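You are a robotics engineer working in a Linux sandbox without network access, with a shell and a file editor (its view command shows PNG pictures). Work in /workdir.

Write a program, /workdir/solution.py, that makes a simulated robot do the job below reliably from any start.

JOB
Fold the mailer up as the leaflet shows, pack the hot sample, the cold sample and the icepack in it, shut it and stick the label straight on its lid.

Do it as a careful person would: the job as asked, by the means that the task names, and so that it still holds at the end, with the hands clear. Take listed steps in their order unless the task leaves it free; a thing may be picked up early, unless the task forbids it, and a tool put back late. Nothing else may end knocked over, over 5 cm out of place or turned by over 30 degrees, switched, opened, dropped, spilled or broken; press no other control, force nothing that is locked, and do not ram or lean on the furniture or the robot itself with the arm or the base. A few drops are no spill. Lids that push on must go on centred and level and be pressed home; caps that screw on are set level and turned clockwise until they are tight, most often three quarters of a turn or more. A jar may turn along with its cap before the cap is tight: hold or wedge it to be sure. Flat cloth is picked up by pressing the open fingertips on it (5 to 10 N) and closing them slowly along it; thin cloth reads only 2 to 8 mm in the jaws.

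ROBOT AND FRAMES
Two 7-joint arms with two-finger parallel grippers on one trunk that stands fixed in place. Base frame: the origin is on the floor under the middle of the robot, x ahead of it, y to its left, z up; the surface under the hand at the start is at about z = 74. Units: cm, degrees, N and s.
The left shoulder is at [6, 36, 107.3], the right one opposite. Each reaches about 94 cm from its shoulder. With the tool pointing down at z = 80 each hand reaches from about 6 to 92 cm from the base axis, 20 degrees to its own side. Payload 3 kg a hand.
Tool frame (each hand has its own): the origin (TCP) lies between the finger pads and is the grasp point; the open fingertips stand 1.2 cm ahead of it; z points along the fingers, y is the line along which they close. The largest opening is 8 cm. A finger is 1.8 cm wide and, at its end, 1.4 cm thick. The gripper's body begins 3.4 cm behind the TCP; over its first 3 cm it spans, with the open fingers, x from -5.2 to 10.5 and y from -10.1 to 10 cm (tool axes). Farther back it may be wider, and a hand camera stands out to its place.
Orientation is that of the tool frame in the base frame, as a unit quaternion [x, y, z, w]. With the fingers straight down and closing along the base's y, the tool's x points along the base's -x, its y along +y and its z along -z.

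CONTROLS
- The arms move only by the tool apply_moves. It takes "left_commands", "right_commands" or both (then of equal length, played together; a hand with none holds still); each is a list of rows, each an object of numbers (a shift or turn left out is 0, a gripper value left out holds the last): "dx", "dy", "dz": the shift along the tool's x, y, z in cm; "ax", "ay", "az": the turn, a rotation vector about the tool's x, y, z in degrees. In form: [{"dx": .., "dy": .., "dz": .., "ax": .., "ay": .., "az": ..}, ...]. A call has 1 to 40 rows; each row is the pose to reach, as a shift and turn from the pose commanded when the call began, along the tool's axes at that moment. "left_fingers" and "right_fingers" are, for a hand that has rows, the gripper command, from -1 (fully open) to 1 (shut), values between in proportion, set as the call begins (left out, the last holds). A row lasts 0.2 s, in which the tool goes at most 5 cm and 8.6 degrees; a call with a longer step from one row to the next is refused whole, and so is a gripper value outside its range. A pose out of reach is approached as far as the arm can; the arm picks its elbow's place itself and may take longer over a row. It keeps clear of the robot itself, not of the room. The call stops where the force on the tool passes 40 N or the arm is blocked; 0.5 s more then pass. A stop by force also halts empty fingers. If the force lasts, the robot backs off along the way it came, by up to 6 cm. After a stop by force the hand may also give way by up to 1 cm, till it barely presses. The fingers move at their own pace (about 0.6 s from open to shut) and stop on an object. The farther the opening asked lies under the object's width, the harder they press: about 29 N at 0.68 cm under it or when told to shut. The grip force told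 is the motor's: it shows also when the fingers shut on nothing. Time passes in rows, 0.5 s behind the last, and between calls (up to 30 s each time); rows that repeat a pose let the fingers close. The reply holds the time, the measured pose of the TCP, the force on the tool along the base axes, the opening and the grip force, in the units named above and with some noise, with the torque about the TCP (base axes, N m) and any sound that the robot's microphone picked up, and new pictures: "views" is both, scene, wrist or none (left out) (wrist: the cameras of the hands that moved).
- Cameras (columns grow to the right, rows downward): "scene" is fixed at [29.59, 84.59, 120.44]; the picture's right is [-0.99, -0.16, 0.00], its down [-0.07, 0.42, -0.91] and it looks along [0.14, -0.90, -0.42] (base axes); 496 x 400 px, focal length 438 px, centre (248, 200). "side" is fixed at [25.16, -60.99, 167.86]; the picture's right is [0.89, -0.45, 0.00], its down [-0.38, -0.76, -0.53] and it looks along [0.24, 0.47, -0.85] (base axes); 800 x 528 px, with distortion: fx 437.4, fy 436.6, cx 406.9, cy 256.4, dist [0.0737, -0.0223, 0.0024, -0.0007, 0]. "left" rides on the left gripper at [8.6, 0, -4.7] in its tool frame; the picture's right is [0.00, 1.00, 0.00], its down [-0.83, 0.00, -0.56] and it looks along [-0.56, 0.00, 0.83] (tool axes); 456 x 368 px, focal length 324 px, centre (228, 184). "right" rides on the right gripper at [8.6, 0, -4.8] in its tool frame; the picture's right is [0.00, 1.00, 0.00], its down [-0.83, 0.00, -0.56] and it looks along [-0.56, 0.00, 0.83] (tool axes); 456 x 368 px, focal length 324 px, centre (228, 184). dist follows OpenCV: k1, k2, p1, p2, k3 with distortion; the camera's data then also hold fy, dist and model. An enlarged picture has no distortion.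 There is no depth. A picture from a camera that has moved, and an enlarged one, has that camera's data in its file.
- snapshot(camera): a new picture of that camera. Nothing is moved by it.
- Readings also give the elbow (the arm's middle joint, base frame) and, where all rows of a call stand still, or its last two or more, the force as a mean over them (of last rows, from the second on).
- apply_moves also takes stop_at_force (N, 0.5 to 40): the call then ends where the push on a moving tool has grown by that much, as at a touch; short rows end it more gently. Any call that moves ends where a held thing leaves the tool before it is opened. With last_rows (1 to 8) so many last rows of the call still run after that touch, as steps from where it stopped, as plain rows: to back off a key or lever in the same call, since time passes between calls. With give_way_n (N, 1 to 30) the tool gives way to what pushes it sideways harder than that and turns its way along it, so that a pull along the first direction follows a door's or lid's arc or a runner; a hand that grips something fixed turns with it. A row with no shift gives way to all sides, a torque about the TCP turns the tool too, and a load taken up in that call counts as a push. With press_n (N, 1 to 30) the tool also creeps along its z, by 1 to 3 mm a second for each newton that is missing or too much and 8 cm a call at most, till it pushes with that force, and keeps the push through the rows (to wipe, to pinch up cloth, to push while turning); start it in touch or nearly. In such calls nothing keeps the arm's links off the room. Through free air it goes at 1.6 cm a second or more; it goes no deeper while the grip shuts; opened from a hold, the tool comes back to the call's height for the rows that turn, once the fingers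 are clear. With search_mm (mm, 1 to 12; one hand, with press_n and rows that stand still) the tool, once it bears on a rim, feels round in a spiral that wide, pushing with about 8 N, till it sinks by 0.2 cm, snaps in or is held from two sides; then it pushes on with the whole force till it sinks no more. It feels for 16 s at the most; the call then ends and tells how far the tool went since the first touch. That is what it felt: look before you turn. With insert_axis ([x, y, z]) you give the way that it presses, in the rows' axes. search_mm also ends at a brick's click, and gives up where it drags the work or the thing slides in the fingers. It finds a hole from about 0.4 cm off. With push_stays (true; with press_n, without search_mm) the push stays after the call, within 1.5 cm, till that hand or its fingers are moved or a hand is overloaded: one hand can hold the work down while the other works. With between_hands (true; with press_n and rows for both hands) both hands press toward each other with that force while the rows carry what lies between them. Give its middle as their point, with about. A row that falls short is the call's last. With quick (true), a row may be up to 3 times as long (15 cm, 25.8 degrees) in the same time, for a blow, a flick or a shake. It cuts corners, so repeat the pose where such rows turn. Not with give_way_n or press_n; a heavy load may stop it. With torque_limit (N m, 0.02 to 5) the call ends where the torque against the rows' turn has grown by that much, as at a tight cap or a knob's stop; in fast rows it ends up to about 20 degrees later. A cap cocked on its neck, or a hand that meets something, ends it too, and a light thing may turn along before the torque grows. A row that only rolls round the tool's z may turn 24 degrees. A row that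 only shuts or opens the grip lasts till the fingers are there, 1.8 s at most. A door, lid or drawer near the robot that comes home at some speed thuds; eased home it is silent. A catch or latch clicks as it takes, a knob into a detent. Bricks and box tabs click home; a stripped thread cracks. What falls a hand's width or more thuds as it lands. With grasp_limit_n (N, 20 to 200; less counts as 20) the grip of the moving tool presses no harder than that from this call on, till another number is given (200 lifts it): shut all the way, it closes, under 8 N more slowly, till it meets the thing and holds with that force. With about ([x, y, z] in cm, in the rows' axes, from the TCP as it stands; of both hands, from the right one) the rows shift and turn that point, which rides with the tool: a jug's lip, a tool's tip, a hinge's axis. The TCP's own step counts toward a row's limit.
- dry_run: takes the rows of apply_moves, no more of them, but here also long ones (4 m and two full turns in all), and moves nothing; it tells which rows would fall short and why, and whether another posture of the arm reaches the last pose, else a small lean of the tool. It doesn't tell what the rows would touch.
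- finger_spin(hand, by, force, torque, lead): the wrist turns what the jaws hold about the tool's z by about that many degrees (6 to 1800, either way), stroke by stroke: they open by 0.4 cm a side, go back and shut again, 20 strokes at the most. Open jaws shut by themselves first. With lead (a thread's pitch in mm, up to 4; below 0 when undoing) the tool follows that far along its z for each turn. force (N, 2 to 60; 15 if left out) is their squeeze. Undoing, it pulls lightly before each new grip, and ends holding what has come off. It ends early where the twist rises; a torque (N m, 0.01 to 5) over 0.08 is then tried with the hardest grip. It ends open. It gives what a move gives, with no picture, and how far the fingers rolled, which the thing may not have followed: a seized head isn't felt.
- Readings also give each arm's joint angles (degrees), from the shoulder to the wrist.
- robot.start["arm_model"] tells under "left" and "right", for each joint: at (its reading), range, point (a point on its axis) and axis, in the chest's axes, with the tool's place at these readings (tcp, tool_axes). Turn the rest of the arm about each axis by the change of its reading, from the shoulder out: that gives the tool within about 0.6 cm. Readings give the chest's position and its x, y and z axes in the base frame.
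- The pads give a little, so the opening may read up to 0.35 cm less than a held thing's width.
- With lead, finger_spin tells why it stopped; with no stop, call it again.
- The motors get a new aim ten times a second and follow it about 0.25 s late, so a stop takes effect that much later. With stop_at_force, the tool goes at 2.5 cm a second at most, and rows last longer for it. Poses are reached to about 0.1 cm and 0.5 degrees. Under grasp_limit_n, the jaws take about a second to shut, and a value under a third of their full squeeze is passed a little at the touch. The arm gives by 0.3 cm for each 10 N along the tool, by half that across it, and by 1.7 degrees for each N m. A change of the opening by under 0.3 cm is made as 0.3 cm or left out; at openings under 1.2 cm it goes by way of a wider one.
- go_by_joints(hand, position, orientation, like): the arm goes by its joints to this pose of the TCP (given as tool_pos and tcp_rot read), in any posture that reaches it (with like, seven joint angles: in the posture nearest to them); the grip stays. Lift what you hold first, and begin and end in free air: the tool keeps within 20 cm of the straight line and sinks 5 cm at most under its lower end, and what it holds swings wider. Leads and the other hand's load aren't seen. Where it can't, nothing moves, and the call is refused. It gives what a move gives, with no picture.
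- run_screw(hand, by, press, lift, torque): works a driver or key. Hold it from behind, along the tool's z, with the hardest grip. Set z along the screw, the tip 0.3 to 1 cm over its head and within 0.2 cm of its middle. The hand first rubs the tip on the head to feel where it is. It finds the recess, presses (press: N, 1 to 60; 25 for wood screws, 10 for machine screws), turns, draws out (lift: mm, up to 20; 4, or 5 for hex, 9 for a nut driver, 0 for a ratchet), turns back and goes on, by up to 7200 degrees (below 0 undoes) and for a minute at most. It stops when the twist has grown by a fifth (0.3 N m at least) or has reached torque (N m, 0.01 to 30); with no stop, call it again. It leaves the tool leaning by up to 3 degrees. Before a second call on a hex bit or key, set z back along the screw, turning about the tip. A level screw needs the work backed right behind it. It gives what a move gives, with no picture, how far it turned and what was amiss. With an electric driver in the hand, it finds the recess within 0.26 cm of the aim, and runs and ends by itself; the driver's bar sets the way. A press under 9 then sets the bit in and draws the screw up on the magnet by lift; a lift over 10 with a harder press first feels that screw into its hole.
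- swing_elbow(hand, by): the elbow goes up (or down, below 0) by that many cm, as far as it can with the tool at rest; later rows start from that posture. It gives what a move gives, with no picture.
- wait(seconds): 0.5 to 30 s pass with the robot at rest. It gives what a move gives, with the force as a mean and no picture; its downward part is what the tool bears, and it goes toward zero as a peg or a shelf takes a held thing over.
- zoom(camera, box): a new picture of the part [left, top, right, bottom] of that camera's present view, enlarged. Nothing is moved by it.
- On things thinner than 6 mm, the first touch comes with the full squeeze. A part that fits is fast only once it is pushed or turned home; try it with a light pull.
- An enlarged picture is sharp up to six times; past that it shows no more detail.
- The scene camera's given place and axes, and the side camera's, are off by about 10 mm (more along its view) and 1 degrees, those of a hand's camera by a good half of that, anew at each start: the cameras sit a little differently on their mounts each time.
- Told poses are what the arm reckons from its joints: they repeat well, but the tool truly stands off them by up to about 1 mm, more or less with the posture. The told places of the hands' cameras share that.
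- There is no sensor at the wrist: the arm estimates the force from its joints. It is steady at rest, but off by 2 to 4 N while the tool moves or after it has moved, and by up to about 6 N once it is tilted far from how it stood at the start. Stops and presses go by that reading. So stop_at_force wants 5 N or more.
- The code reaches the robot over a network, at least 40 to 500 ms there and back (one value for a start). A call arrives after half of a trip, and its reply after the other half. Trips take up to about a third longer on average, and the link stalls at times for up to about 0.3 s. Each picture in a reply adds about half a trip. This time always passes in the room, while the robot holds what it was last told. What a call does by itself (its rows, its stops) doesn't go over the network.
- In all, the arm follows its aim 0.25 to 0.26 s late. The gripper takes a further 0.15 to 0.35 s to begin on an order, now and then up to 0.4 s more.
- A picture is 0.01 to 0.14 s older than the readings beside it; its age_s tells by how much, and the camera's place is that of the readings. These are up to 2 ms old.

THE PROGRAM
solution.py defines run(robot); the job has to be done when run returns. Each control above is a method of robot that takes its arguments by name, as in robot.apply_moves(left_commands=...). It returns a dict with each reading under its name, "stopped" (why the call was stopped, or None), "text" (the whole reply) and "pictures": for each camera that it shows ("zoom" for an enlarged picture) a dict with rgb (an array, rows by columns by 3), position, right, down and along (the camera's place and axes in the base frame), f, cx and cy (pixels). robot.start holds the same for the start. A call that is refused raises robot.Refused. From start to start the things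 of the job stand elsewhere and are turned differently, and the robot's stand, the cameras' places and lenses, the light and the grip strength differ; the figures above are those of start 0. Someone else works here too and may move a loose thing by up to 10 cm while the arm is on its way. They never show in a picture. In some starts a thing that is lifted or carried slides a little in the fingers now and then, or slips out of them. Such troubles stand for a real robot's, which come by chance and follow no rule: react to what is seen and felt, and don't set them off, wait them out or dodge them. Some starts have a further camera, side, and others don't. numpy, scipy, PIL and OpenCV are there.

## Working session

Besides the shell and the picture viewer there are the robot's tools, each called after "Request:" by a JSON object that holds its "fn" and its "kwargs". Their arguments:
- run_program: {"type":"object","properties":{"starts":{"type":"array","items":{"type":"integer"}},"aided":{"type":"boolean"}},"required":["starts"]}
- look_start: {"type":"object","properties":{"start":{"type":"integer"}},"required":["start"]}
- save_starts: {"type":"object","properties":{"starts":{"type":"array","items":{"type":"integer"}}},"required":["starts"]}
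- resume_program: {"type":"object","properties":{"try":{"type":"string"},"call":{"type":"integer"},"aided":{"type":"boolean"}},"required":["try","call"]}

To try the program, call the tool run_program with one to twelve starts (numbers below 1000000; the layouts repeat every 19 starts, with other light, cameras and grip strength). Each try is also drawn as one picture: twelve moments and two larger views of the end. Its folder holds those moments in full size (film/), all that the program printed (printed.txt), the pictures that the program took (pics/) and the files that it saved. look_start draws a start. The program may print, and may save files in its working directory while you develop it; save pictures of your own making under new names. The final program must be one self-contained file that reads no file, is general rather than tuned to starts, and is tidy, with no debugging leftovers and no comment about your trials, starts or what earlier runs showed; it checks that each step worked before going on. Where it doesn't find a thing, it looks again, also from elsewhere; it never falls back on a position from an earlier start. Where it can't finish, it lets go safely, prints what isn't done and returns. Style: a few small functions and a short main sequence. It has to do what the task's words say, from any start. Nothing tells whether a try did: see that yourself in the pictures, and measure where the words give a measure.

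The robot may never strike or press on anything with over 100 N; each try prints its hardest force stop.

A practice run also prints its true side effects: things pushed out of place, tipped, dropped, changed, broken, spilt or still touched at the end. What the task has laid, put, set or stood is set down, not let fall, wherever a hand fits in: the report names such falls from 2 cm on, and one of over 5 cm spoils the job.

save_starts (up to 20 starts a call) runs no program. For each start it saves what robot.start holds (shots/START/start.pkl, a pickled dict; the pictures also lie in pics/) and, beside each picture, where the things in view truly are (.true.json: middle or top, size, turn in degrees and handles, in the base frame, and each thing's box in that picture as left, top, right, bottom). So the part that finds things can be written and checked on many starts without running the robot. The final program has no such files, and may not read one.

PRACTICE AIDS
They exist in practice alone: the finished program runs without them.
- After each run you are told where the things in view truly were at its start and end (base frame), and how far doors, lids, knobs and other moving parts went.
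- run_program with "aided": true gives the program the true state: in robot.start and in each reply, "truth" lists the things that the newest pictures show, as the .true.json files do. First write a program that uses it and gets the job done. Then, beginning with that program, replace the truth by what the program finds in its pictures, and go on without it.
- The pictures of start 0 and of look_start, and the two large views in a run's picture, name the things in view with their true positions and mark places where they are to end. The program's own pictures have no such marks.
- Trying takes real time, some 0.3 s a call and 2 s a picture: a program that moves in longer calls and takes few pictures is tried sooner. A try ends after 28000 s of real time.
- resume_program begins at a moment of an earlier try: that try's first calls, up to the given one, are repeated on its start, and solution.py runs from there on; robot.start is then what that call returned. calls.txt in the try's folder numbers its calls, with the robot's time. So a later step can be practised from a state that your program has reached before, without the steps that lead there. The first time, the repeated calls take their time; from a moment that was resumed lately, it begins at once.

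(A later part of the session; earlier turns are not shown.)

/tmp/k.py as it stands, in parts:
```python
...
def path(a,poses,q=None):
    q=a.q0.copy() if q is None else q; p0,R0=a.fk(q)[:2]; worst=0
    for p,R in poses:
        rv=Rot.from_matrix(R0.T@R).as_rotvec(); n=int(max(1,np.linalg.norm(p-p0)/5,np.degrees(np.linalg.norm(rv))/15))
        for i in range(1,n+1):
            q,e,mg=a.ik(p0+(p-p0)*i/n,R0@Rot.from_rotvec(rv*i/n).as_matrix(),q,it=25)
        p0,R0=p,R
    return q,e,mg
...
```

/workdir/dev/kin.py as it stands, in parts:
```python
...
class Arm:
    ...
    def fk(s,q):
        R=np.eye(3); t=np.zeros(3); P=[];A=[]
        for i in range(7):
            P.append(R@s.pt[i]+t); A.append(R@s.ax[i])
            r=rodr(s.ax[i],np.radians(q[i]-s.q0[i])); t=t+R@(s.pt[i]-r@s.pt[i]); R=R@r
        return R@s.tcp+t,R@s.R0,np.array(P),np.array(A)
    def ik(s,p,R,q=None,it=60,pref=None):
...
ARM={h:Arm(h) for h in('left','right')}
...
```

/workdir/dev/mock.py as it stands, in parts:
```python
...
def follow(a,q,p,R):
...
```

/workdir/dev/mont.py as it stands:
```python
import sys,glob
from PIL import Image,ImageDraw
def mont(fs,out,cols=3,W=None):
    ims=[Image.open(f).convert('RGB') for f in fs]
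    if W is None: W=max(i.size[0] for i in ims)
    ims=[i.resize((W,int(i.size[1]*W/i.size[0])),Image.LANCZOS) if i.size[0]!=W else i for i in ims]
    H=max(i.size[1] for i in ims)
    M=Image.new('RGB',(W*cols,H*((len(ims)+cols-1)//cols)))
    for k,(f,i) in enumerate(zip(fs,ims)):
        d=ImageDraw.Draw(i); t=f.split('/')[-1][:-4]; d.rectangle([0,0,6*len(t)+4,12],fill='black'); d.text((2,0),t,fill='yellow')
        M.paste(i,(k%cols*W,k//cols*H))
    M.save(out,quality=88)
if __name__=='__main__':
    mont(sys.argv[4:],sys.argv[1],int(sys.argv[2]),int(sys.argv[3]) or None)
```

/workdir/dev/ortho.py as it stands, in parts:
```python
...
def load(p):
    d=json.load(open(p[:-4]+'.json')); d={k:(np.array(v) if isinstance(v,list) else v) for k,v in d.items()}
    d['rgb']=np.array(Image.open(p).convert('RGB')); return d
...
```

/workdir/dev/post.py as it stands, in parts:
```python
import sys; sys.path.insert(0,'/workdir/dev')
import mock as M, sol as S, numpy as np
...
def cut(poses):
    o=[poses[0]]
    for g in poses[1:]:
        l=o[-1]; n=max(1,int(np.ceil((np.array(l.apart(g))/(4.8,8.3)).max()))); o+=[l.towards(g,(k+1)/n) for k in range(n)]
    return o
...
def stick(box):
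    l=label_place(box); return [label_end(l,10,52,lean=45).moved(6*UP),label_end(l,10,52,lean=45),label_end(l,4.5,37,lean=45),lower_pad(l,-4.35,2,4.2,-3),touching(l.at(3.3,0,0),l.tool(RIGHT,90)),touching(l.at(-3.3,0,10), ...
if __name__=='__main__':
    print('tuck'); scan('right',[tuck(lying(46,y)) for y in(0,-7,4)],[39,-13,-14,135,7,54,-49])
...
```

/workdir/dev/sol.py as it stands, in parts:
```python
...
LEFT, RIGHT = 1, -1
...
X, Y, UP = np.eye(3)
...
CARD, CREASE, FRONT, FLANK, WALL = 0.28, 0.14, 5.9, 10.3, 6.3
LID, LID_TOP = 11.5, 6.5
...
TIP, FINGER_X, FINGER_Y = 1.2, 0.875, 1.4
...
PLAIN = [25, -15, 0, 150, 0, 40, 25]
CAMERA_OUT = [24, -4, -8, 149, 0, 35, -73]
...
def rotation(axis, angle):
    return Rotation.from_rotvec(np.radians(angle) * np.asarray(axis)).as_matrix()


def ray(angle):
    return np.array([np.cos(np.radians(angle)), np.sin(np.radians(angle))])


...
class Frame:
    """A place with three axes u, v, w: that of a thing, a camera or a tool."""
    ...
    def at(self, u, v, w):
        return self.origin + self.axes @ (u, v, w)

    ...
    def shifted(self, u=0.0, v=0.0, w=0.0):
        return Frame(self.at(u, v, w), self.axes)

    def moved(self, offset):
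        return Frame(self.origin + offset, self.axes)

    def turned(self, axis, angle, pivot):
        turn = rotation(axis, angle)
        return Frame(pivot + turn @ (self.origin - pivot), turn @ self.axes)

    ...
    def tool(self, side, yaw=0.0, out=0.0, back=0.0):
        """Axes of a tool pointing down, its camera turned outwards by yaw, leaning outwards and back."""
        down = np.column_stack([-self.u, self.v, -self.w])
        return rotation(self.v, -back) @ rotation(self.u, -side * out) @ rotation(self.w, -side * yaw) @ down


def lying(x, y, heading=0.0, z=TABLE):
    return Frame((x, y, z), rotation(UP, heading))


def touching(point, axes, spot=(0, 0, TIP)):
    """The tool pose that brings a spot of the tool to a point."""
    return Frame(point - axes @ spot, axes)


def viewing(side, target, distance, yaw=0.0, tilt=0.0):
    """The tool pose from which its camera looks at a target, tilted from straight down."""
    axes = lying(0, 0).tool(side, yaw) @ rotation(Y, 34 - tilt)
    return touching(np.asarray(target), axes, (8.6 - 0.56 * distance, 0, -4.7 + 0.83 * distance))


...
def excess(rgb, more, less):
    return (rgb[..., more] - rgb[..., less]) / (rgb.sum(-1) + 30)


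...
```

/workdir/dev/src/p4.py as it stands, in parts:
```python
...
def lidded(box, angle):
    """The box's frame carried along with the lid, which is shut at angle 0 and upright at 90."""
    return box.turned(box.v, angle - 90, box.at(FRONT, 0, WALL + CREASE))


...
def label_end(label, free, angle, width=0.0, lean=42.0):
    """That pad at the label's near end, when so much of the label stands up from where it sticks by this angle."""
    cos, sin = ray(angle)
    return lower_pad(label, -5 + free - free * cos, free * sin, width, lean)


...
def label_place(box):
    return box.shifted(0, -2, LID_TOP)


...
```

```bash
cd /workdir; cat > /tmp/c2.py <<'E'
import glob,cv2,numpy as np,sys
sys.path.insert(0,'dev'); import sol as S
np.set_printoptions(precision=3,suppress=True,linewidth=200)
ims=[]
for d in sorted(glob.glob('runs/094_start*'))[:5]+sorted(glob.glob('runs/095_start*')):
    o=[]
    for h in('left','right'):
        fs=sorted(glob.glob(d+f'/pics/*_{h}.png')); im=cv2.GaussianBlur(cv2.imread(fs[1])[...,::-1].astype(np.float32),(0,0),0.7); e=S.excess(im,0,2); ims.append(im)
        w=im[e>0.09]; wm=np.median(w,0); fin=[]
        for f in fs[:3]:
            a=cv2.imread(f)[...,::-1].astype(float); p=np.vstack([a[295:345,40:80].reshape(-1,3),a[295:345,-60:-20].reshape(-1,3)]).mean(0); fin.append(p/p.mean())
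        o.append(f'{h[0]} wood{wm/wm.mean()} fin{np.array(fin)[:,0]-np.array(fin)[:,2]} ratio{wm/wm.mean()/fin[1]}')
    print(d[5:],*o)
cv2.imwrite('/tmp/a.png',np.vstack([np.median(ims,0)[250:],np.std(ims,0)[250:]*4])[...,::-1].clip(0,255))
E
python3 /tmp/c2.py
```

```text
094_start0 l wood[1.202 1.023 0.776] fin[0.16  0.281 0.027] ratio[1.062 1.005 0.912] r wood[1.242 1.014 0.745] fin[0.108 0.161 0.025] ratio[1.147 1.016 0.809]
094_start1 l wood[1.184 1.048 0.768] fin[ 0.032  0.011 -0.029] ratio[1.19  1.027 0.78 ] r wood[1.237 1.027 0.737] fin[0.033 0.001 0.012] ratio[1.239 1.022 0.739]
094_start11 l wood[1.197 1.024 0.78 ] fin[ 0.019 -0.042 -0.022] ratio[1.221 1.026 0.763] r wood[1.226 1.025 0.749] fin[ 0.116  0.212 -0.002] ratio[1.117 1.009 0.845]
094_start12 l wood[1.195 1.047 0.757] fin[ 0.038 -0.054 -0.022] ratio[1.243 1.024 0.745] r wood[1.195 1.03  0.775] fin[-0.077 -0.029 -0.072] ratio[1.218 1.023 0.766]
094_start2 l wood[1.205 1.023 0.772] fin[ 0.055 -0.047  0.008] ratio[1.233 1.025 0.753] r wood[1.234 1.015 0.751] fin[0.028 0.058 0.007] ratio[1.198 1.018 0.772]
095_start0 l wood[1.201 1.023 0.776] fin[0.16  0.288 0.023] ratio[1.057 1.007 0.915] r wood[1.24  1.014 0.746] fin[ 0.108  0.235 -0.002] ratio[1.11  1.013 0.846]
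095_start12 l wood[1.198 1.047 0.756] fin[ 0.038 -0.058 -0.02 ] ratio[1.248 1.024 0.742] r wood[1.195 1.03  0.775] fin[-0.077 -0.028 -0.076] ratio[1.216 1.023 0.767]
095_start13 l wood[1.259 1.008 0.734] fin[0.24  0.185 0.142] ratio[1.145 1.021 0.803] r wood[1.216 1.02  0.764] fin[ 0.12  -0.032  0.12 ] ratio[1.231 1.027 0.749]
095_start14 l wood[1.218 1.013 0.769] fin[ 0.125 -0.017  0.041] ratio[1.219 1.028 0.757] r wood[1.314 0.988 0.698] fin[0.34  0.617 0.243] ratio[1.001 0.996 1.004]
095_start2 l wood[1.207 1.023 0.77 ] fin[ 0.055 -0.056  0.008] ratio[1.24  1.026 0.748] r wood[1.234 1.016 0.75 ] fin[0.028 0.072 0.006] ratio[1.19  1.018 0.777]
095_start4 l wood[1.221 1.024 0.754] fin[0.05  0.289 0.007] ratio[1.075 1.008 0.891] r wood[1.216 1.029 0.755] fin[0.213 0.039 0.163] ratio[1.205 1.01  0.777]
095_start6 l wood[1.177 1.023 0.801] fin[0.128 0.071 0.056] ratio[1.139 1.017 0.833] r wood[1.178 1.026 0.795] fin[-0.158 -0.074 -0.099] ratio[1.223 1.026 0.767]
095_start9 l wood[1.198 1.002 0.8  ] fin[ 0.112  0.195 -0.067] ratio[1.087 1.011 0.882] r wood[1.213 1.011 0.776] fin[-0.066 -0.087 -0.054] ratio[1.251 1.037 0.735][ WARN:0@1.747] global loadsave.cpp:1063 imwrite_ Unsupported depth image for selected encoder is fallbacked to CV_8U.
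```

View /tmp/a.png

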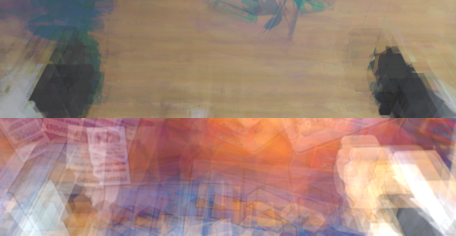

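```bash
cd /workdir; cat > /tmp/p1.py <<'E'
import sys; sys.path.insert(0,'/workdir/dev')
from post import *
def run(h,q,poses):
    a=ARM[h]; p,R,_,_=a.fk(q); poses=cut([Frame(p,R)]+poses); mg=999; err=0; ey=99; sp=0; which=0
    for f in poses:
        q1=M.follow(a,q,f.origin,f.axes); sp=max(sp,abs(q1-q).max()); q=q1; p,R,P,A=a.fk(q); m=np.minimum(q-a.lim[:,0],a.lim[:,1]-q)
        if m.min()<mg: mg,which=m.min(),m.argmin()+1
        err=max(err,np.linalg.norm(p-f.origin)+0.3*np.degrees(Rot.from_matrix(R.T@f.axes).magnitude())); ey=min(ey,P[3][1] if h=='right' else -P[3][1])
    return q,'m%.0f q%d err%.1f e%.0f sp%.0f %s'%(mg,which,err,ey,sp,np.round(q).astype(int).tolist())
def plain(h,f,like=PLAIN): return ARM[h].ik(f.origin,f.axes,like,pref=np.array(like,float))[0]
if __name__=='__main__':
  for v,out in((-3,18),(-5,10),(-6,5),(-6.5,0)):
    for y in(4,0,-5,-10):
        box=lying(46,y)
        def flap(lid_angle,bend,o=4.3):
            lid=lidded(box,lid_angle); crease=lid.at(FRONT,v,WALL+CREASE+LID)
            return Frame(crease+o*lid.w,lid.tool(RIGHT,90,out)).turned(box.v,-bend,crease)
        q=plain('right',Frame(box.at(-3,-27,26),box.tool(RIGHT)))
        q,t=run('right',q,[Frame(box.at(3,-14,33),box.tool(RIGHT,70,10)),flap(90,0,10),flap(90,0),*[flap(min(90+b*.5625,135),b) for b in range(8,121,8)]])
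        q,t2=run('right',q,[*[flap(135-10*s,120-50*s) for s in np.linspace(0,1,7)[1:]],flap(120,65,10),Frame(box.at(3,-22,30),box.tool(RIGHT,60,10))])
        q,t3=run('right',q,[viewing(RIGHT,box.at(0,0,3),44,85,46)])
        print(v,out,y,t,'|',t2,'|',t3)
E
python3 /tmp/p1.py
```

```text
-3 18 4 m2 q6 err7.4 e-38 sp32 [116, 96, -75, 129, 0, -31, 12] | m2 q6 err7.6 e-44 sp19 [70, -21, -49, 140, -8, 51, -32] | m26 q4 err0.0 e-50 sp4 [69, -34, -46, 148, -17, 51, -48]
-3 18 0 m0 q6 err9.8 e-39 sp45 [118, 98, -74, 133, 0, -33, 14] | m0 q6 err9.9 e-51 sp25 [80, -34, -62, 140, -25, 55, -24] | m26 q4 err0.0 e-57 sp4 [76, -47, -57, 148, -33, 59, -41]
-3 18 -5 m0 q7 err15.9 e-40 sp41 [111, 43, -88, 139, 163, 37, -209] | m0 q5 err11.2 e-21 sp33 [124, 35, -121, 140, 43, 67, -82] | m26 q4 err0.0 e-20 sp7 [136, 41, -133, 148, 44, 69, -108]
-3 18 -10 m0 q7 err13.6 e-41 sp28 [111, 45, -89, 145, 163, 44, -209] | m0 q5 err8.9 e-18 sp31 [115, 38, -120, 140, 45, 71, -91] | m26 q4 err0.0 e-18 sp7 [127, 43, -132, 148, 45, 73, -117]
-5 10 4 m1 q6 err2.1 e-38 sp20 [115, 92, -74, 136, 1, -32, 7] | m1 q6 err2.2 e-49 sp16 [85, -29, -62, 139, -21, 53, -22] | m27 q4 err0.0 e-55 sp4 [81, -42, -57, 147, -30, 56, -38]
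-5 10 0 m0 q6 err4.9 e-39 sp23 [117, 94, -74, 139, 0, -33, 11] | m0 q1 err5.0 e-31 sp39 [160, 18, -146, 140, 24, 55, -61] | m0 q1 err0.0 e-31 sp8 [164, 30, -150, 149, 31, 58, -90]
-5 10 -5 m1 q6 err9.3 e-40 sp28 [120, 96, -72, 141, 0, -32, 14] | m0 q1 err9.5 e-31 sp39 [157, 20, -150, 142, 24, 57, -68] | m1 q1 err0.0 e-31 sp7 [163, 30, -156, 150, 28, 59, -95]
-5 10 -10 m1 q2 err14.8 e-41 sp46 [126, 98, -70, 145, 1, -29, 17] | m0 q1 err15.1 e-31 sp58 [151, 21, -150, 142, 24, 58, -74] | m6 q3 err0.0 e-30 sp7 [157, 31, -158, 150, 27, 61, -102]
-6 5 4 m2 q6 err0.0 e-38 sp25 [117, 96, -77, 139, -10, -30, 20] | m2 q6 err0.0 e-45 sp22 [76, -23, -54, 139, -12, 51, -29] | m26 q4 err0.0 e-52 sp4 [74, -36, -50, 148, -22, 53, -44]
-6 5 0 m0 q6 err1.5 e-39 sp23 [115, 91, -73, 142, 2, -33, 7] | m0 q6 err1.6 e-31 sp34 [161, 18, -148, 141, 24, 55, -61] | m1 q1 err0.0 e-31 sp8 [163, 30, -149, 148, 31, 58, -91]
-6 5 -5 m0 q6 err5.5 e-40 sp26 [117, 94, -72, 144, 0, -33, 11] | m0 q6 err5.7 e-31 sp30 [159, 19, -152, 142, 23, 56, -67] | m0 q1 err0.0 e-31 sp7 [164, 30, -156, 150, 28, 59, -95]
-6 5 -10 m1 q6 err9.8 e-41 sp29 [120, 96, -71, 147, 0, -32, 14] | m0 q1 err10.0 e-31 sp35 [156, 20, -155, 143, 22, 57, -72] | m2 q1 err0.0 e-31 sp7 [162, 30, -162, 151, 24, 60, -100]
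-6.5 0 4 m21 q4 err0.0 e-38 sp28 [86, 31, -44, 129, -122, 42, 79] | m33 q4 err0.0 e-43 sp22 [68, -20, -46, 140, -6, 51, -33] | m26 q4 err0.0 e-49 sp4 [67, -32, -44, 148, -15, 51, -49]
-6.5 0 0 m19 q4 err0.0 e-39 sp33 [81, 26, -41, 134, -129, 45, 81] | m30 q4 err0.0 e-47 sp26 [70, -26, -53, 141, -14, 53, -32] | m25 q4 err0.0 e-53 sp4 [68, -40, -50, 149, -23, 55, -48]
-6.5 0 -5 m18 q4 err0.0 e-40 sp40 [71, 20, -35, 140, -137, 50, 83] | m26 q4 err0.0 e-50 sp31 [68, -32, -57, 142, -20, 55, -33] | m24 q4 err0.0 e-56 sp4 [65, -46, -53, 150, -28, 59, -51]
-6.5 0 -10 m18 q4 err0.0 e-41 sp43 [58, 15, -28, 145, -145, 53, 84] | m19 q5 err0.0 e-51 sp33 [62, -34, -57, 143, -21, 57, -39] | m24 q4 err0.0 e-57 sp5 [58, -48, -54, 150, -29, 62, -57]
```

```bash
cd /workdir; cat > /tmp/p2.py <<'E'
import sys; sys.path.insert(0,'/tmp'); from p1 import *
def run2(h,q,poses):
    a=ARM[h]; p,R,_,_=a.fk(q); poses=cut([Frame(p,R)]+poses); Q=[];E=[];err=0
    for f in poses:
        q=M.follow(a,q,f.origin,f.axes); p,R,P,A=a.fk(q); Q.append(q); E.append(P[3][1]); err=max(err,np.linalg.norm(p-f.origin)+0.3*np.degrees(Rot.from_matrix(R.T@f.axes).magnitude()))
    Q=np.array(Q); return q,'q5 %.0f..%.0f q6>%.0f q4<%.0f err%.1f e%.0f %s'%(Q[:,4].min(),Q[:,4].max(),Q[:,5].min(),Q[:,3].max(),err,min(E),np.round(q).astype(int).tolist())
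if __name__=='__main__':
  for v,out in((-5,0),(-6.5,0),(-6.5,-6)):
    for y in(4,0,-5,-10):
        box=lying(46,y)
        def flap(lid_angle,bend,o=4.3):
            lid=lidded(box,lid_angle); crease=lid.at(FRONT,v,WALL+CREASE+LID)
            return Frame(crease+o*lid.w,lid.tool(RIGHT,90,out)).turned(box.v,-bend,crease)
        q=plain('right',flap(90,0,11).moved(-4*box.v),CAMERA_OUT); q0=q
        q,t=run2('right',q,[flap(90,0,10),flap(90,0),*[flap(min(90+b*.5625,135),b) for b in range(8,121,8)]])
        q,t2=run2('right',q,[*[flap(135-10*s,120-50*s) for s in np.linspace(0,1,7)[1:]],flap(120,65,10),Frame(box.at(3,-22,30),box.tool(RIGHT,85,10))])
        print(v,out,y,q0.round(),t,'|',t2)
  for y in(4,0,-5,-10):
    for yaw in (70,80,90):
        f=viewing(RIGHT,lying(46,y).at(0,0,3),44,yaw,46); q=plain('right',f,CAMERA_OUT); K=ARM['right'].fk(q)[2]; print(y,yaw,q.round(),'elbow',K[3].round(),'wrist',K[5].round(),f.origin.round())
E
python3 /tmp/p2.py
```

```text
-5 0 4 [ 33.   3.   1. 121.  -0.  56. -56.] q5 -122..-0 q6>14 q4<128 err0.0 e-30 [73, 27, -30, 128, -122, 48, 73] | q5 -122..-1 q6>15 q4<142 err0.0 e-41 [57, -17, -36, 140, -1, 50, -63]
-5 0 0 [ 31.   0.  -1. 125.   0.  55. -60.] q5 -128..0 q6>12 q4<133 err0.0 e-32 [65, 22, -23, 133, -128, 51, 75] | q5 -128..-5 q6>13 q4<145 err0.0 e-43 [57, -20, -40, 141, -5, 51, -64]
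-5 0 -5 [ 29.  -4.  -3. 130.  -0.  54. -64.] q5 -136..0 q6>9 q4<139 err0.0 e-33 [54, 18, -17, 139, -136, 54, 77] | q5 -136..-9 q6>11 q4<149 err0.0 e-46 [55, -24, -44, 143, -9, 53, -67]
-5 0 -10 [ 26.  -7.  -5. 133.  -1.  54. -69.] q5 -143..0 q6>6 q4<144 err0.0 e-35 [43, 14, -12, 144, -143, 55, 79] | q5 -143..-12 q6>8 q4<152 err0.0 e-47 [51, -27, -48, 143, -12, 55, -71]
-6.5 0 4 [ 33.   2.   0. 122.  -0.  56. -57.] q5 -124..-0 q6>14 q4<130 err0.0 e-31 [70, 25, -27, 130, -124, 49, 74] | q5 -124..-1 q6>15 q4<143 err0.0 e-41 [57, -17, -36, 140, -1, 50, -63]
-6.5 0 0 [ 30.  -1.  -1. 126.  -0.  55. -61.] q5 -131..-0 q6>11 q4<135 err0.0 e-32 [61, 21, -21, 135, -131, 52, 76] | q5 -131..-5 q6>13 q4<146 err0.0 e-43 [57, -20, -40, 141, -5, 51, -64]
-6.5 0 -5 [ 28.  -5.  -4. 131.  -0.  54. -66.] q5 -138..0 q6>8 q4<141 err0.0 e-34 [50, 16, -15, 141, -138, 54, 78] | q5 -138..-9 q6>10 q4<150 err0.0 e-45 [54, -24, -44, 143, -9, 53, -67]
-6.5 0 -10 [ 25.  -8.  -6. 134.  -1.  54. -71.] q5 -146..0 q6>5 q4<146 err0.0 e-35 [39, 13, -10, 146, -146, 56, 80] | q5 -146..-11 q6>7 q4<153 err0.0 e-47 [51, -27, -47, 143, -11, 55, -72]
-6.5 -6 4 [ 34.   4.   0. 119.  -6.  60. -53.] q5 -116..-6 q6>23 q4<129 err0.0 e-30 [65, 25, -21, 129, -116, 53, 67] | q5 -116..2 q6>24 q4<142 err0.0 e-40 [51, -16, -31, 140, 2, 50, -65]
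-6.5 -6 0 [ 31.   0.  -1. 124.  -6.  59. -56.] q5 -122..-6 q6>21 q4<134 err0.0 e-32 [58, 21, -16, 134, -122, 55, 69] | q5 -122..-1 q6>22 q4<145 err0.0 e-42 [50, -19, -34, 142, -1, 51, -67]
-6.5 -6 -5 [ 28.  -4.  -2. 129.  -7.  58. -61.] q5 -129..-6 q6>18 q4<140 err0.0 e-33 [48, 17, -11, 140, -129, 57, 72] | q5 -129..-5 q6>19 q4<149 err0.0 e-44 [48, -22, -39, 143, -5, 53, -70]
-6.5 -6 -10 [ 25.  -7.  -5. 133.  -7.  57. -65.] q5 -136..-7 q6>14 q4<145 err0.0 e-35 [39, 14, -7, 145, -136, 58, 75] | q5 -136..-8 q6>16 q4<152 err0.0 e-45 [46, -24, -42, 143, -8, 54, -75]
4 70 [ 27. -34.   1. 158.  12.  48. -50.] elbow [ -4. -41. 138.] wrist [ 29. -24. 124.] [ 38. -17. 105.]
4 80 [ 28. -27.  -4. 152.  11.  49. -63.] elbow [ -0. -40. 139.] wrist [ 33. -25. 124.] [ 42. -18. 105.]
4 90 [ 29. -20.  -8. 144.  11.  51. -76.] elbow [  4. -38. 140.] wrist [ 37. -25. 125.] [ 46. -18. 105.]
0 70 [ 23. -38.  -2. 160.  10.  50. -54.] elbow [ -6. -41. 137.] wrist [ 28. -27. 124.] [ 38. -21. 105.]
0 80 [ 25. -30.  -7. 154.   9.  51. -67.] elbow [ -2. -41. 139.] wrist [ 33. -28. 124.] [ 42. -22. 105.]
0 90 [ 27. -22. -11. 146.   9.  53. -79.] elbow [  3. -39. 140.] wrist [ 37. -28. 125.] [ 46. -22. 105.]
-5 70 [ 19. -41.  -6. 162.   8.  53. -60.] elbow [ -8. -42. 136.] wrist [ 28. -31. 124.] [ 38. -26. 105.]
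-5 80 [ 21. -33. -11. 155.   6.  53. -72.] elbow [ -3. -41. 138.] wrist [ 33. -32. 124.] [ 42. -27. 105.]
-5 90 [ 23. -24. -15. 148.   7.  54. -84.] elbow [  2. -40. 139.] wrist [ 37. -32. 125.] [ 46. -27. 105.]
-10 70 [ 14. -43. -10. 162.   5.  55. -66.] elbow [ -9. -41. 136.] wrist [ 28. -36. 124.] [ 38. -31. 105.]
-10 80 [ 17. -34. -15. 155.   4.  55. -78.] elbow [ -4. -41. 138.] wrist [ 33. -37. 125.] [ 42. -32. 105.]
-10 90 [ 20. -25. -19. 148.   5.  56. -90.] elbow [  1. -41. 139.] wrist [ 37. -37. 125.] [ 46. -32. 105.]
```

```bash
cd /workdir; cat > /tmp/p3.py <<'E'
import sys; sys.path.insert(0,'/tmp'); from p2 import *
LB=[(47,-46,24),(57,-38,-20),(47,-47,16),(58,-32,-20),(46,-32,-10),(59,-44,-31),(63,-39,2),(57,-33,-13),(53,-36,7),(48,-36,-2),(55,-34,-8),(60,-37,-20),(59,-52,25),(63,-41,-8),(53,-44,-16),(54,-32,-25),(46,-41,-25),(53,-40,9),(63,-36,-23)]
SW=float(sys.argv[1])
for k,(x,y,hd) in enumerate(LB):
    l=lying(x,y,hd,81.5); u=label_end(l,3.3,-10,4.4); w=u.at(0,0,-22); az=np.degrees(np.arctan2(w[1]+36,w[0]-6)); sg=1 if hd>az else -1
    q=plain('right',viewing(RIGHT,(53,-41,81.5),36,0,5))
    top=Frame(l.at(-5,0,12),l.tool(RIGHT,90,sg*SW,15))
    q,t=run2('right',q,[top,u.shifted(w=-5).moved(4*UP),u.shifted(w=-4),u]); 
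    q,t1=run2('right',q,[label_end(l,3.3,48),label_end(l,16,48)])
    box=lying(46,-4); L=label_place(box)
    q,t2=run2('right',q,[Frame(l.at(-2,0,20),l.tool(RIGHT,90,sg*SW,15)),Frame(box.at(2,-16,26),box.tool(RIGHT,90,0,0)),Frame(box.at(0,-6,24),box.tool(RIGHT,90,-8,20))]+stick(box)[:3])
    print(k,x,y,'rel %.0f'%(hd-az),t,'|',t1.split('[')[0],'|',t2)
E
python3 /tmp/p3.py 15
```

```text
0 47 -46 rel 59 q5 -6..28 q6>-25 q4<173 err0.0 e-64 [74, -55, -109, 166, 24, -25, -189] | q5 24..34 q6>-25 q4<167 err0.0 e-64  | q5 -115..34 q6>-8 q4<166 err0.0 e-55 [11, 16, 32, 146, -115, 40, 58]
1 57 -38 rel -27 q5 -145..-1 q6>13 q4<152 err0.0 e-37 [5, 17, -7, 139, -145, 20, 73] | q5 -145..-120 q6>8 q4<141 err0.0 e-37  | q5 -120..-3 q6>8 q4<148 err0.0 e-37 [30, 14, 14, 145, -114, 35, 60]
2 47 -47 rel 50 q5 -7..40 q6>-33 q4<173 err0.5 e-65 [76, -55, -111, 167, 20, -33, -180] | q5 20..32 q6>-33 q4<169 err0.0 e-65  | q5 -115..34 q6>-16 q4<167 err0.0 e-55 [8, 17, 36, 146, -115, 41, 57]
3 58 -32 rel -36 q5 -132..-1 q6>18 q4<149 err0.0 e-36 [11, 18, -5, 138, -132, 22, 65] | q5 -132..-107 q6>13 q4<140 err0.0 e-35  | q5 -115..-2 q6>13 q4<148 err0.0 e-36 [26, 15, 18, 145, -115, 36, 60]
4 46 -32 rel -28 q5 -153..-1 q6>10 q4<171 err0.0 e-38 [12, 5, -3, 159, -153, 27, 80] | q5 -153..-133 q6>10 q4<160 err0.0 e-37  | q5 -133..-3 q6>7 q4<166 err0.0 e-39 [32, 14, 12, 145, -114, 35, 61]
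5 59 -44 rel -33 q5 -135..-1 q6>15 q4<147 err0.0 e-37 [4, 20, -12, 135, -135, 19, 68] | q5 -135..-108 q6>10 q4<137 err0.0 e-37  | q5 -114..-2 q6>10 q4<148 err0.0 e-37 [27, 15, 16, 145, -114, 36, 60]
6 63 -39 rel 7 q5 -4..142 q6>3 q4<143 err2.8 e-37 [59, 41, -55, 133, 142, 29, -206] | q5 118..142 q6>14 q4<135 err0.0 e-25  | q5 -114..118 q6>13 q4<148 err0.0 e-42 [58, 15, -14, 144, -114, 30, 64]
7 57 -33 rel -25 q5 -148..-1 q6>12 q4<152 err0.0 e-36 [8, 17, -4, 139, -148, 20, 73] | q5 -148..-123 q6>8 q4<141 err0.0 e-36  | q5 -123..-3 q6>8 q4<148 err0.0 e-37 [30, 14, 13, 145, -114, 35, 60]
8 53 -36 rel 11 q5 -5..57 q6>-32 q4<173 err7.9 e-52 [126, -19, -133, 161, 0, -32, -111] | q5 -5..1 q6>-32 q4<164 err6.9 e-45  | q5 -164..-5 q6>-33 q4<163 err22.9 e-43 [114, 46, -66, 132, -143, -2, 119]
9 48 -36 rel -3 q5 -163..-1 q6>3 q4<169 err1.1 e-48 [103, -21, -114, 157, -163, 28, 55] | q5 -164..-148 q6>8 q4<158 err0.0 e-48  | q5 -148..-10 q6>4 q4<163 err0.0 e-44 [52, 14, -8, 144, -114, 31, 63]
10 55 -34 rel -16 q5 -161..-1 q6>8 q4<156 err0.0 e-37 [8, 15, -5, 143, -161, 20, 81] | q5 -161..-140 q6>5 q4<144 err0.0 e-36  | q5 -140..-4 q6>5 q4<151 err0.0 e-38 [36, 14, 8, 145, -114, 34, 61]
11 60 -37 rel -28 q5 -141..-1 q6>13 q4<147 err0.0 e-36 [7, 20, -8, 134, -141, 18, 69] | q5 -141..-114 q6>8 q4<136 err0.0 e-36  | q5 -114..-2 q6>8 q4<148 err0.0 e-36 [28, 15, 16, 145, -114, 36, 60]
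12 59 -52 rel 58 q5 -5..79 q6>-10 q4<141 err5.2 e-62 [-88, 51, 67, 139, 52, -10, -209] | q5 52..57 q6>-10 q4<140 err0.0 e-62  | q5 19..118 q6>7 q4<148 err0.0 e-51 [-49, -67, 120, 140, 118, 9, -114]
13 63 -41 rel -4 q5 -164..-1 q6>-1 q4<144 err0.3 e-42 [-21, 25, 14, 127, -164, 14, 70] | q5 -164..-148 q6>-2 q4<128 err0.0 e-42  | q5 -164..-134 q6>-32 q4<132 err15.5 e-39 [114, 46, -66, 132, -143, -2, 119]
14 53 -44 rel -10 q5 -164..-1 q6>5 q4<158 err0.9 e-40 [-21, 14, 11, 145, -164, 21, 77] | q5 -164..-152 q6>4 q4<147 err0.1 e-40  | q5 -152..2 q6>1 q4<155 err0.3 e-38 [7, 17, 36, 146, -115, 41, 57]
15 54 -32 rel -45 q5 -126..-1 q6>22 q4<155 err0.0 e-36 [10, 14, -1, 146, -126, 27, 65] | q5 -126..-103 q6>19 q4<147 err0.0 e-36  | q5 -114..-2 q6>19 q4<149 err0.0 e-36 [27, 15, 17, 145, -114, 36, 60]
16 46 -41 rel -31 q5 -150..-1 q6>13 q4<170 err0.0 e-38 [5, 6, -9, 158, -150, 27, 79] | q5 -150..-127 q6>12 q4<160 err0.0 e-38  | q5 -127..-3 q6>11 q4<165 err0.0 e-39 [31, 14, 12, 145, -114, 35, 61]
17 53 -40 rel 22 q5 -5..63 q6>-32 q4<172 err6.1 e-57 [108, -29, -124, 161, 0, -32, -127] | q5 -3..2 q6>-32 q4<164 err5.2 e-53  | q5 -114..-3 q6>-25 q4<162 err0.0 e-50 [51, 14, -8, 144, -114, 31, 63]
18 63 -36 rel -33 q5 -131..-1 q6>15 q4<142 err0.0 e-36 [12, 24, -11, 129, -131, 17, 63] | q5 -131..-102 q6>9 q4<131 err0.0 e-35  | q5 -115..-1 q6>9 q4<148 err0.0 e-36 [24, 15, 20, 145, -115, 37, 60]
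```

```bash
cd /workdir; cat > /tmp/p3.py <<'E'
import sys; sys.path.insert(0,'/tmp'); from p2 import *
LB=[(47,-46,24),(57,-38,-20),(47,-47,16),(58,-32,-20),(46,-32,-10),(59,-44,-31),(63,-39,2),(57,-33,-13),(53,-36,7),(48,-36,-2),(55,-34,-8),(60,-37,-20),(59,-52,25),(63,-41,-8),(53,-44,-16),(54,-32,-25),(46,-41,-25),(53,-40,9),(63,-36,-23),(46,-52,30)]
def ax(label,lean): return label.tool(RIGHT,90,0,lean)@rotation(Y,SK)
def lower_pad(label,u,h,width,lean): return touching(label.at(u,0,h),ax(label,lean),(0,width/2,TIP-1.5))
def label_end(label,free,angle,width=0.0,lean=42.0):
    c,s=ray(angle); return lower_pad(label,-5+free-free*c,free*s,width,lean)
for SK in map(float,sys.argv[1:]):
  print(SK)
  for k,(x,y,hd) in enumerate(LB):
    if k not in (0,2,4,8,9,12,15,16,17,18,19): continue
    l=lying(x,y,hd,81.5); u=label_end(l,3.3,-10,4.4)
    q=plain('right',viewing(RIGHT,(53,-41,81.5),36,0,5))
    top=Frame(l.at(-5,0,12),ax(l,5))
    q,t=run2('right',q,[top,u.shifted(w=-5).moved(4*UP),u.shifted(w=-4),u]); 
    q,t1=run2('right',q,[label_end(l,3.3,48),label_end(l,16,48)])
    box=lying(46,-4); L=label_place(box)
    q,t2=run2('right',q,[label_end(L,10,52,lean=45).moved(6*UP),label_end(L,10,52,lean=45),label_end(L,4.5,37,lean=45),lower_pad(L,-4.35,2,4.2,-3)])
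    print(k,u.w.round(1),t,'|',t1.split('[')[0],'|',t2)
E
python3 /tmp/p3.py 30 38
```

```text
30.0
0 [ 0.7 -0.2 -0.6] q5 -164..-1 q6>12 q4<167 err0.9 e-65 [62, -61, -111, 161, -164, 45, -18] | q5 -164..-139 q6>41 q4<163 err0.0 e-65  | q5 -139..-78 q6>41 q4<168 err0.0 e-62 [157, -75, -101, 117, -78, 104, 0]
2 [ 0.7 -0.3 -0.6] q5 -163..-1 q6>16 q4<167 err2.5 e-41 [16, 7, -27, 159, -163, 35, 59] | q5 -163..-153 q6>18 q4<160 err2.2 e-39  | q5 -153..-36 q6>18 q4<162 err0.0 e-39 [18, 28, 27, 122, -36, 63, -21]
4 [ 0.5 -0.6 -0.6] q5 -97..-1 q6>45 q4<164 err0.0 e-36 [13, 9, 8, 157, -97, 48, 43] | q5 -97..-82 q6>45 q4<160 err0.0 e-35  | q5 -82..-37 q6>45 q4<158 err0.0 e-35 [15, 29, 30, 122, -37, 64, -20]
8 [ 0.6 -0.4 -0.6] q5 -129..-1 q6>29 q4<160 err0.0 e-36 [10, 13, -4, 151, -129, 37, 44] | q5 -129..-110 q6>29 q4<152 err0.0 e-36  | q5 -110..-35 q6>29 q4<152 err0.0 e-36 [19, 28, 25, 122, -35, 63, -22]
9 [ 0.6 -0.5 -0.6] q5 -116..-1 q6>36 q4<166 err0.0 e-37 [8, 9, 2, 158, -116, 43, 45] | q5 -116..-99 q6>36 q4<160 err0.0 e-36  | q5 -99..-37 q6>36 q4<158 err0.0 e-36 [16, 29, 29, 122, -37, 64, -20]
12 [ 0.7 -0.2 -0.6] q5 -164..-1 q6>1 q4<143 err0.9 e-60 [-85, 43, 57, 135, -164, 29, 7] | q5 -164..-147 q6>16 q4<136 err0.0 e-60  | q5 -147..-12 q6>16 q4<152 err0.0 e-52 [-115, -27, 159, 124, -12, 55, -38]
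15 [ 0.3 -0.7 -0.6] q5 -76..-1 q6>51 q4<144 err0.0 e-36 [23, 19, -3, 140, -76, 51, 34] | q5 -76..-69 q6>51 q4<142 err0.0 e-33  | q5 -73..-32 q6>54 q4<142 err0.0 e-33 [24, 27, 21, 122, -32, 61, -23]
16 [ 0.3 -0.7 -0.6] q5 -93..-1 q6>47 q4<163 err0.0 e-37 [8, 9, 1, 157, -93, 48, 42] | q5 -93..-80 q6>47 q4<159 err0.0 e-36  | q5 -80..-37 q6>48 q4<158 err0.0 e-36 [16, 29, 29, 122, -37, 64, -20]
17 [ 0.7 -0.4 -0.6] q5 -140..-1 q6>25 q4<160 err0.0 e-37 [8, 13, -9, 150, -140, 35, 49] | q5 -140..-121 q6>25 q4<152 err0.0 e-37  | q5 -121..-34 q6>25 q4<153 err0.0 e-37 [21, 28, 24, 122, -34, 62, -22]
18 [ 0.3 -0.7 -0.6] q5 -78..-1 q6>44 q4<133 err0.0 e-36 [23, 27, -12, 128, -78, 44, 26] | q5 -78..-70 q6>44 q4<130 err0.0 e-32  | q5 -72..-30 q6>48 q4<138 err0.0 e-32 [29, 26, 16, 122, -30, 60, -25]
19 [ 0.8 -0.1 -0.6] q5 -164..-1 q6>3 q4<162 err0.0 e-65 [51, -69, -116, 154, -164, 30, -39] | q5 -164..-140 q6>27 q4<157 err0.0 e-65  | q5 -141..-78 q6>27 q4<170 err0.0 e-64 [157, -76, -101, 117, -78, 104, 0]
38.0
0 [ 0.7 -0.3 -0.6] q5 -162..-1 q6>22 q4<170 err1.8 e-41 [18, 8, -27, 160, -162, 42, 55] | q5 -163..-151 q6>25 q4<162 err1.9 e-39  | q5 -151..-35 q6>25 q4<163 err0.0 e-39 [28, 30, 19, 117, -35, 71, -21]
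2 [ 0.7 -0.4 -0.6] q5 -156..-1 q6>27 q4<170 err0.0 e-39 [13, 9, -24, 160, -156, 42, 54] | q5 -156..-139 q6>28 q4<161 err0.0 e-39  | q5 -139..-34 q6>28 q4<162 err0.0 e-39 [29, 30, 18, 117, -34, 70, -22]
4 [ 0.4 -0.7 -0.6] q5 -86..-1 q6>55 q4<159 err0.0 e-36 [19, 12, 5, 155, -86, 55, 39] | q5 -86..-76 q6>55 q4<157 err0.0 e-34  | q5 -76..-38 q6>55 q4<155 err0.0 e-34 [22, 32, 26, 117, -38, 72, -19]
8 [ 0.6 -0.5 -0.6] q5 -117..-1 q6>40 q4<159 err0.0 e-36 [13, 14, -4, 150, -117, 45, 39] | q5 -117..-103 q6>39 q4<152 err0.0 e-35  | q5 -103..-37 q6>39 q4<151 err0.0 e-35 [23, 31, 24, 117, -37, 72, -20]
9 [ 0.5 -0.6 -0.6] q5 -105..-1 q6>47 q4<163 err0.0 e-36 [13, 11, 1, 156, -105, 50, 40] | q5 -105..-91 q6>46 q4<158 err0.0 e-35  | q5 -91..-38 q6>46 q4<157 err0.0 e-35 [21, 32, 26, 117, -38, 73, -19]
12 [ 0.7 -0.3 -0.6] q5 -164..-1 q6>12 q4<145 err1.9 e-53 [-67, 30, 44, 138, -164, 36, 24] | q5 -164..-151 q6>21 q4<139 err0.0 e-53  | q5 -151..-61 q6>21 q4<151 err0.0 e-46 [-9, 53, 62, 114, -61, 92, -5]
15 [ 0.2 -0.8 -0.6] q5 -68..-1 q6>58 q4<138 err0.0 e-36 [26, 22, -4, 136, -68, 58, 30] | q5 -68..-64 q6>58 q4<138 err0.0 e-31  | q5 -66..-34 q6>63 q4<137 err0.0 e-31 [29, 30, 19, 117, -34, 70, -21]
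16 [ 0.2 -0.8 -0.6] q5 -83..-1 q6>54 q4<157 err0.0 e-36 [14, 12, -1, 154, -83, 54, 38] | q5 -83..-74 q6>54 q4<156 err0.0 e-35  | q5 -74..-37 q6>57 q4<154 err0.0 e-35 [23, 32, 25, 117, -37, 72, -19]
17 [ 0.6 -0.5 -0.6] q5 -127..-1 q6>35 q4<160 err0.0 e-36 [10, 14, -7, 151, -127, 42, 42] | q5 -127..-112 q6>35 q4<153 err0.0 e-36  | q5 -112..-37 q6>35 q4<152 err0.0 e-36 [24, 31, 24, 117, -37, 72, -20]
18 [ 0.2 -0.8 -0.6] q5 -71..-1 q6>53 q4<127 err0.0 e-36 [24, 29, -11, 125, -71, 53, 22] | q5 -71..-66 q6>53 q4<126 err0.0 e-31  | q5 -67..-33 q6>57 q4<134 err0.0 e-31 [32, 30, 15, 117, -33, 70, -23]
19 [ 0.8 -0.3 -0.6] q5 -164..-1 q6>14 q4<167 err1.7 e-58 [32, -99, -124, 159, -164, 46, -73] | q5 -164..-149 q6>46 q4<166 err0.5 e-62  | q5 -157..-93 q6>59 q4<174 err0.4 e-68 [160, -99, -90, 112, -93, 131, 2]
```

```bash
cd /workdir; ls runs | tail -40 | tr '\n' ' '; ls runs/*/pics/*zoom*.png | head -20; python3 - <<'E'
import json,glob
for f in glob.glob('/workdir/shots/0/pics/*.true.json'):
    d=json.load(open(f))
    for t in d['things']:
        if 'label' in t['name'] or 'leaf' in t['name']: print(f[-20:],t)
    print([k for k in d if k!='things'])
E
```

```text
073_start16 073_start7 074_start16 075_start16 076_start16 077_start16 078_start16 079_start16 080_start16 081_start16 082_start16 083_start16 084_start16 085_start16 086_start16 087_start16 088_start16 089_start16 090_start16 091_start16 092_start16 093_start16 094_start0 094_start1 094_start11 094_start12 094_start2 094_start3 094_start4 094_start5 094_start7 094_start9 095_start0 095_start12 095_start13 095_start14 095_start2 095_start4 095_start6 095_start9 runs/002_start0/pics/001_zoom.png
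runs/002_start0/pics/002_zoom.png
runs/002_start0/pics/003_zoom.png
runs/002_start0/pics/004_zoom.png
runs/002_start0/pics/005_zoom.png
runs/002_start0/pics/006_zoom.png
runs/003_start0/pics/003_zoom.png
runs/003_start0/pics/004_zoom.png
runs/003_start0/pics/005_zoom.png
runs/003_start0/pics/006_zoom.png
runs/003_start0/pics/008_zoom.png
runs/003_start0/pics/009_zoom.png
runs/003_start0/pics/012_zoom.png
runs/003_start0/pics/013_zoom.png
runs/003_start0/pics/014_zoom.png
runs/003_start0/pics/015_zoom.png
runs/004_start6/pics/009_zoom.png
runs/004_start6/pics/010_zoom.png
runs/004_start6/pics/014_zoom.png
runs/004_start6/pics/015_zoom.png
s/000_side.true.json {'name': 'label', 'centre': [46.7, -46.4, 81.5], 'size': [6.0, 10.0, 0.0], 'yaw': -66.0, 'tilt': 0, 'foot_top_z': [81.4, 81.6], 'box': [438, 367, 493, 428]}
['time_s']
/000_scene.true.json {'name': 'label', 'centre': [46.7, -46.4, 81.5], 'size': [6.0, 10.0, 0.0], 'yaw': -66.0, 'tilt': 0, 'foot_top_z': [81.4, 81.6], 'box': [240, 125, 275, 133]}
['time_s']
/000_right.true.json {'name': 'label', 'centre': [46.7, -46.4, 81.5], 'size': [6.0, 10.0, 0.0], 'yaw': -66.0, 'tilt': 0, 'foot_top_z': [81.4, 81.6]}
['time_s']
s/000_left.true.json {'name': 'label', 'centre': [46.7, -46.4, 81.5], 'size': [6.0, 10.0, 0.0], 'yaw': -66.0, 'tilt': 0, 'foot_top_z': [81.4, 81.6]}
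['time_s']
```

View /workdir/start0/pics/000_side.png

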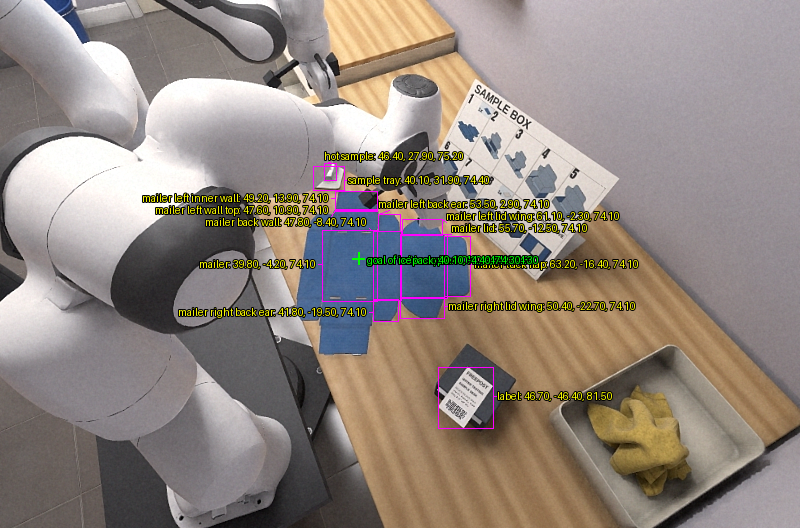

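```bash
cd /workdir; python3 dev/mont.py /tmp/a.jpg 4 380 runs/003_start0/pics/0*_zoom.png
```

```text
(no output)
```

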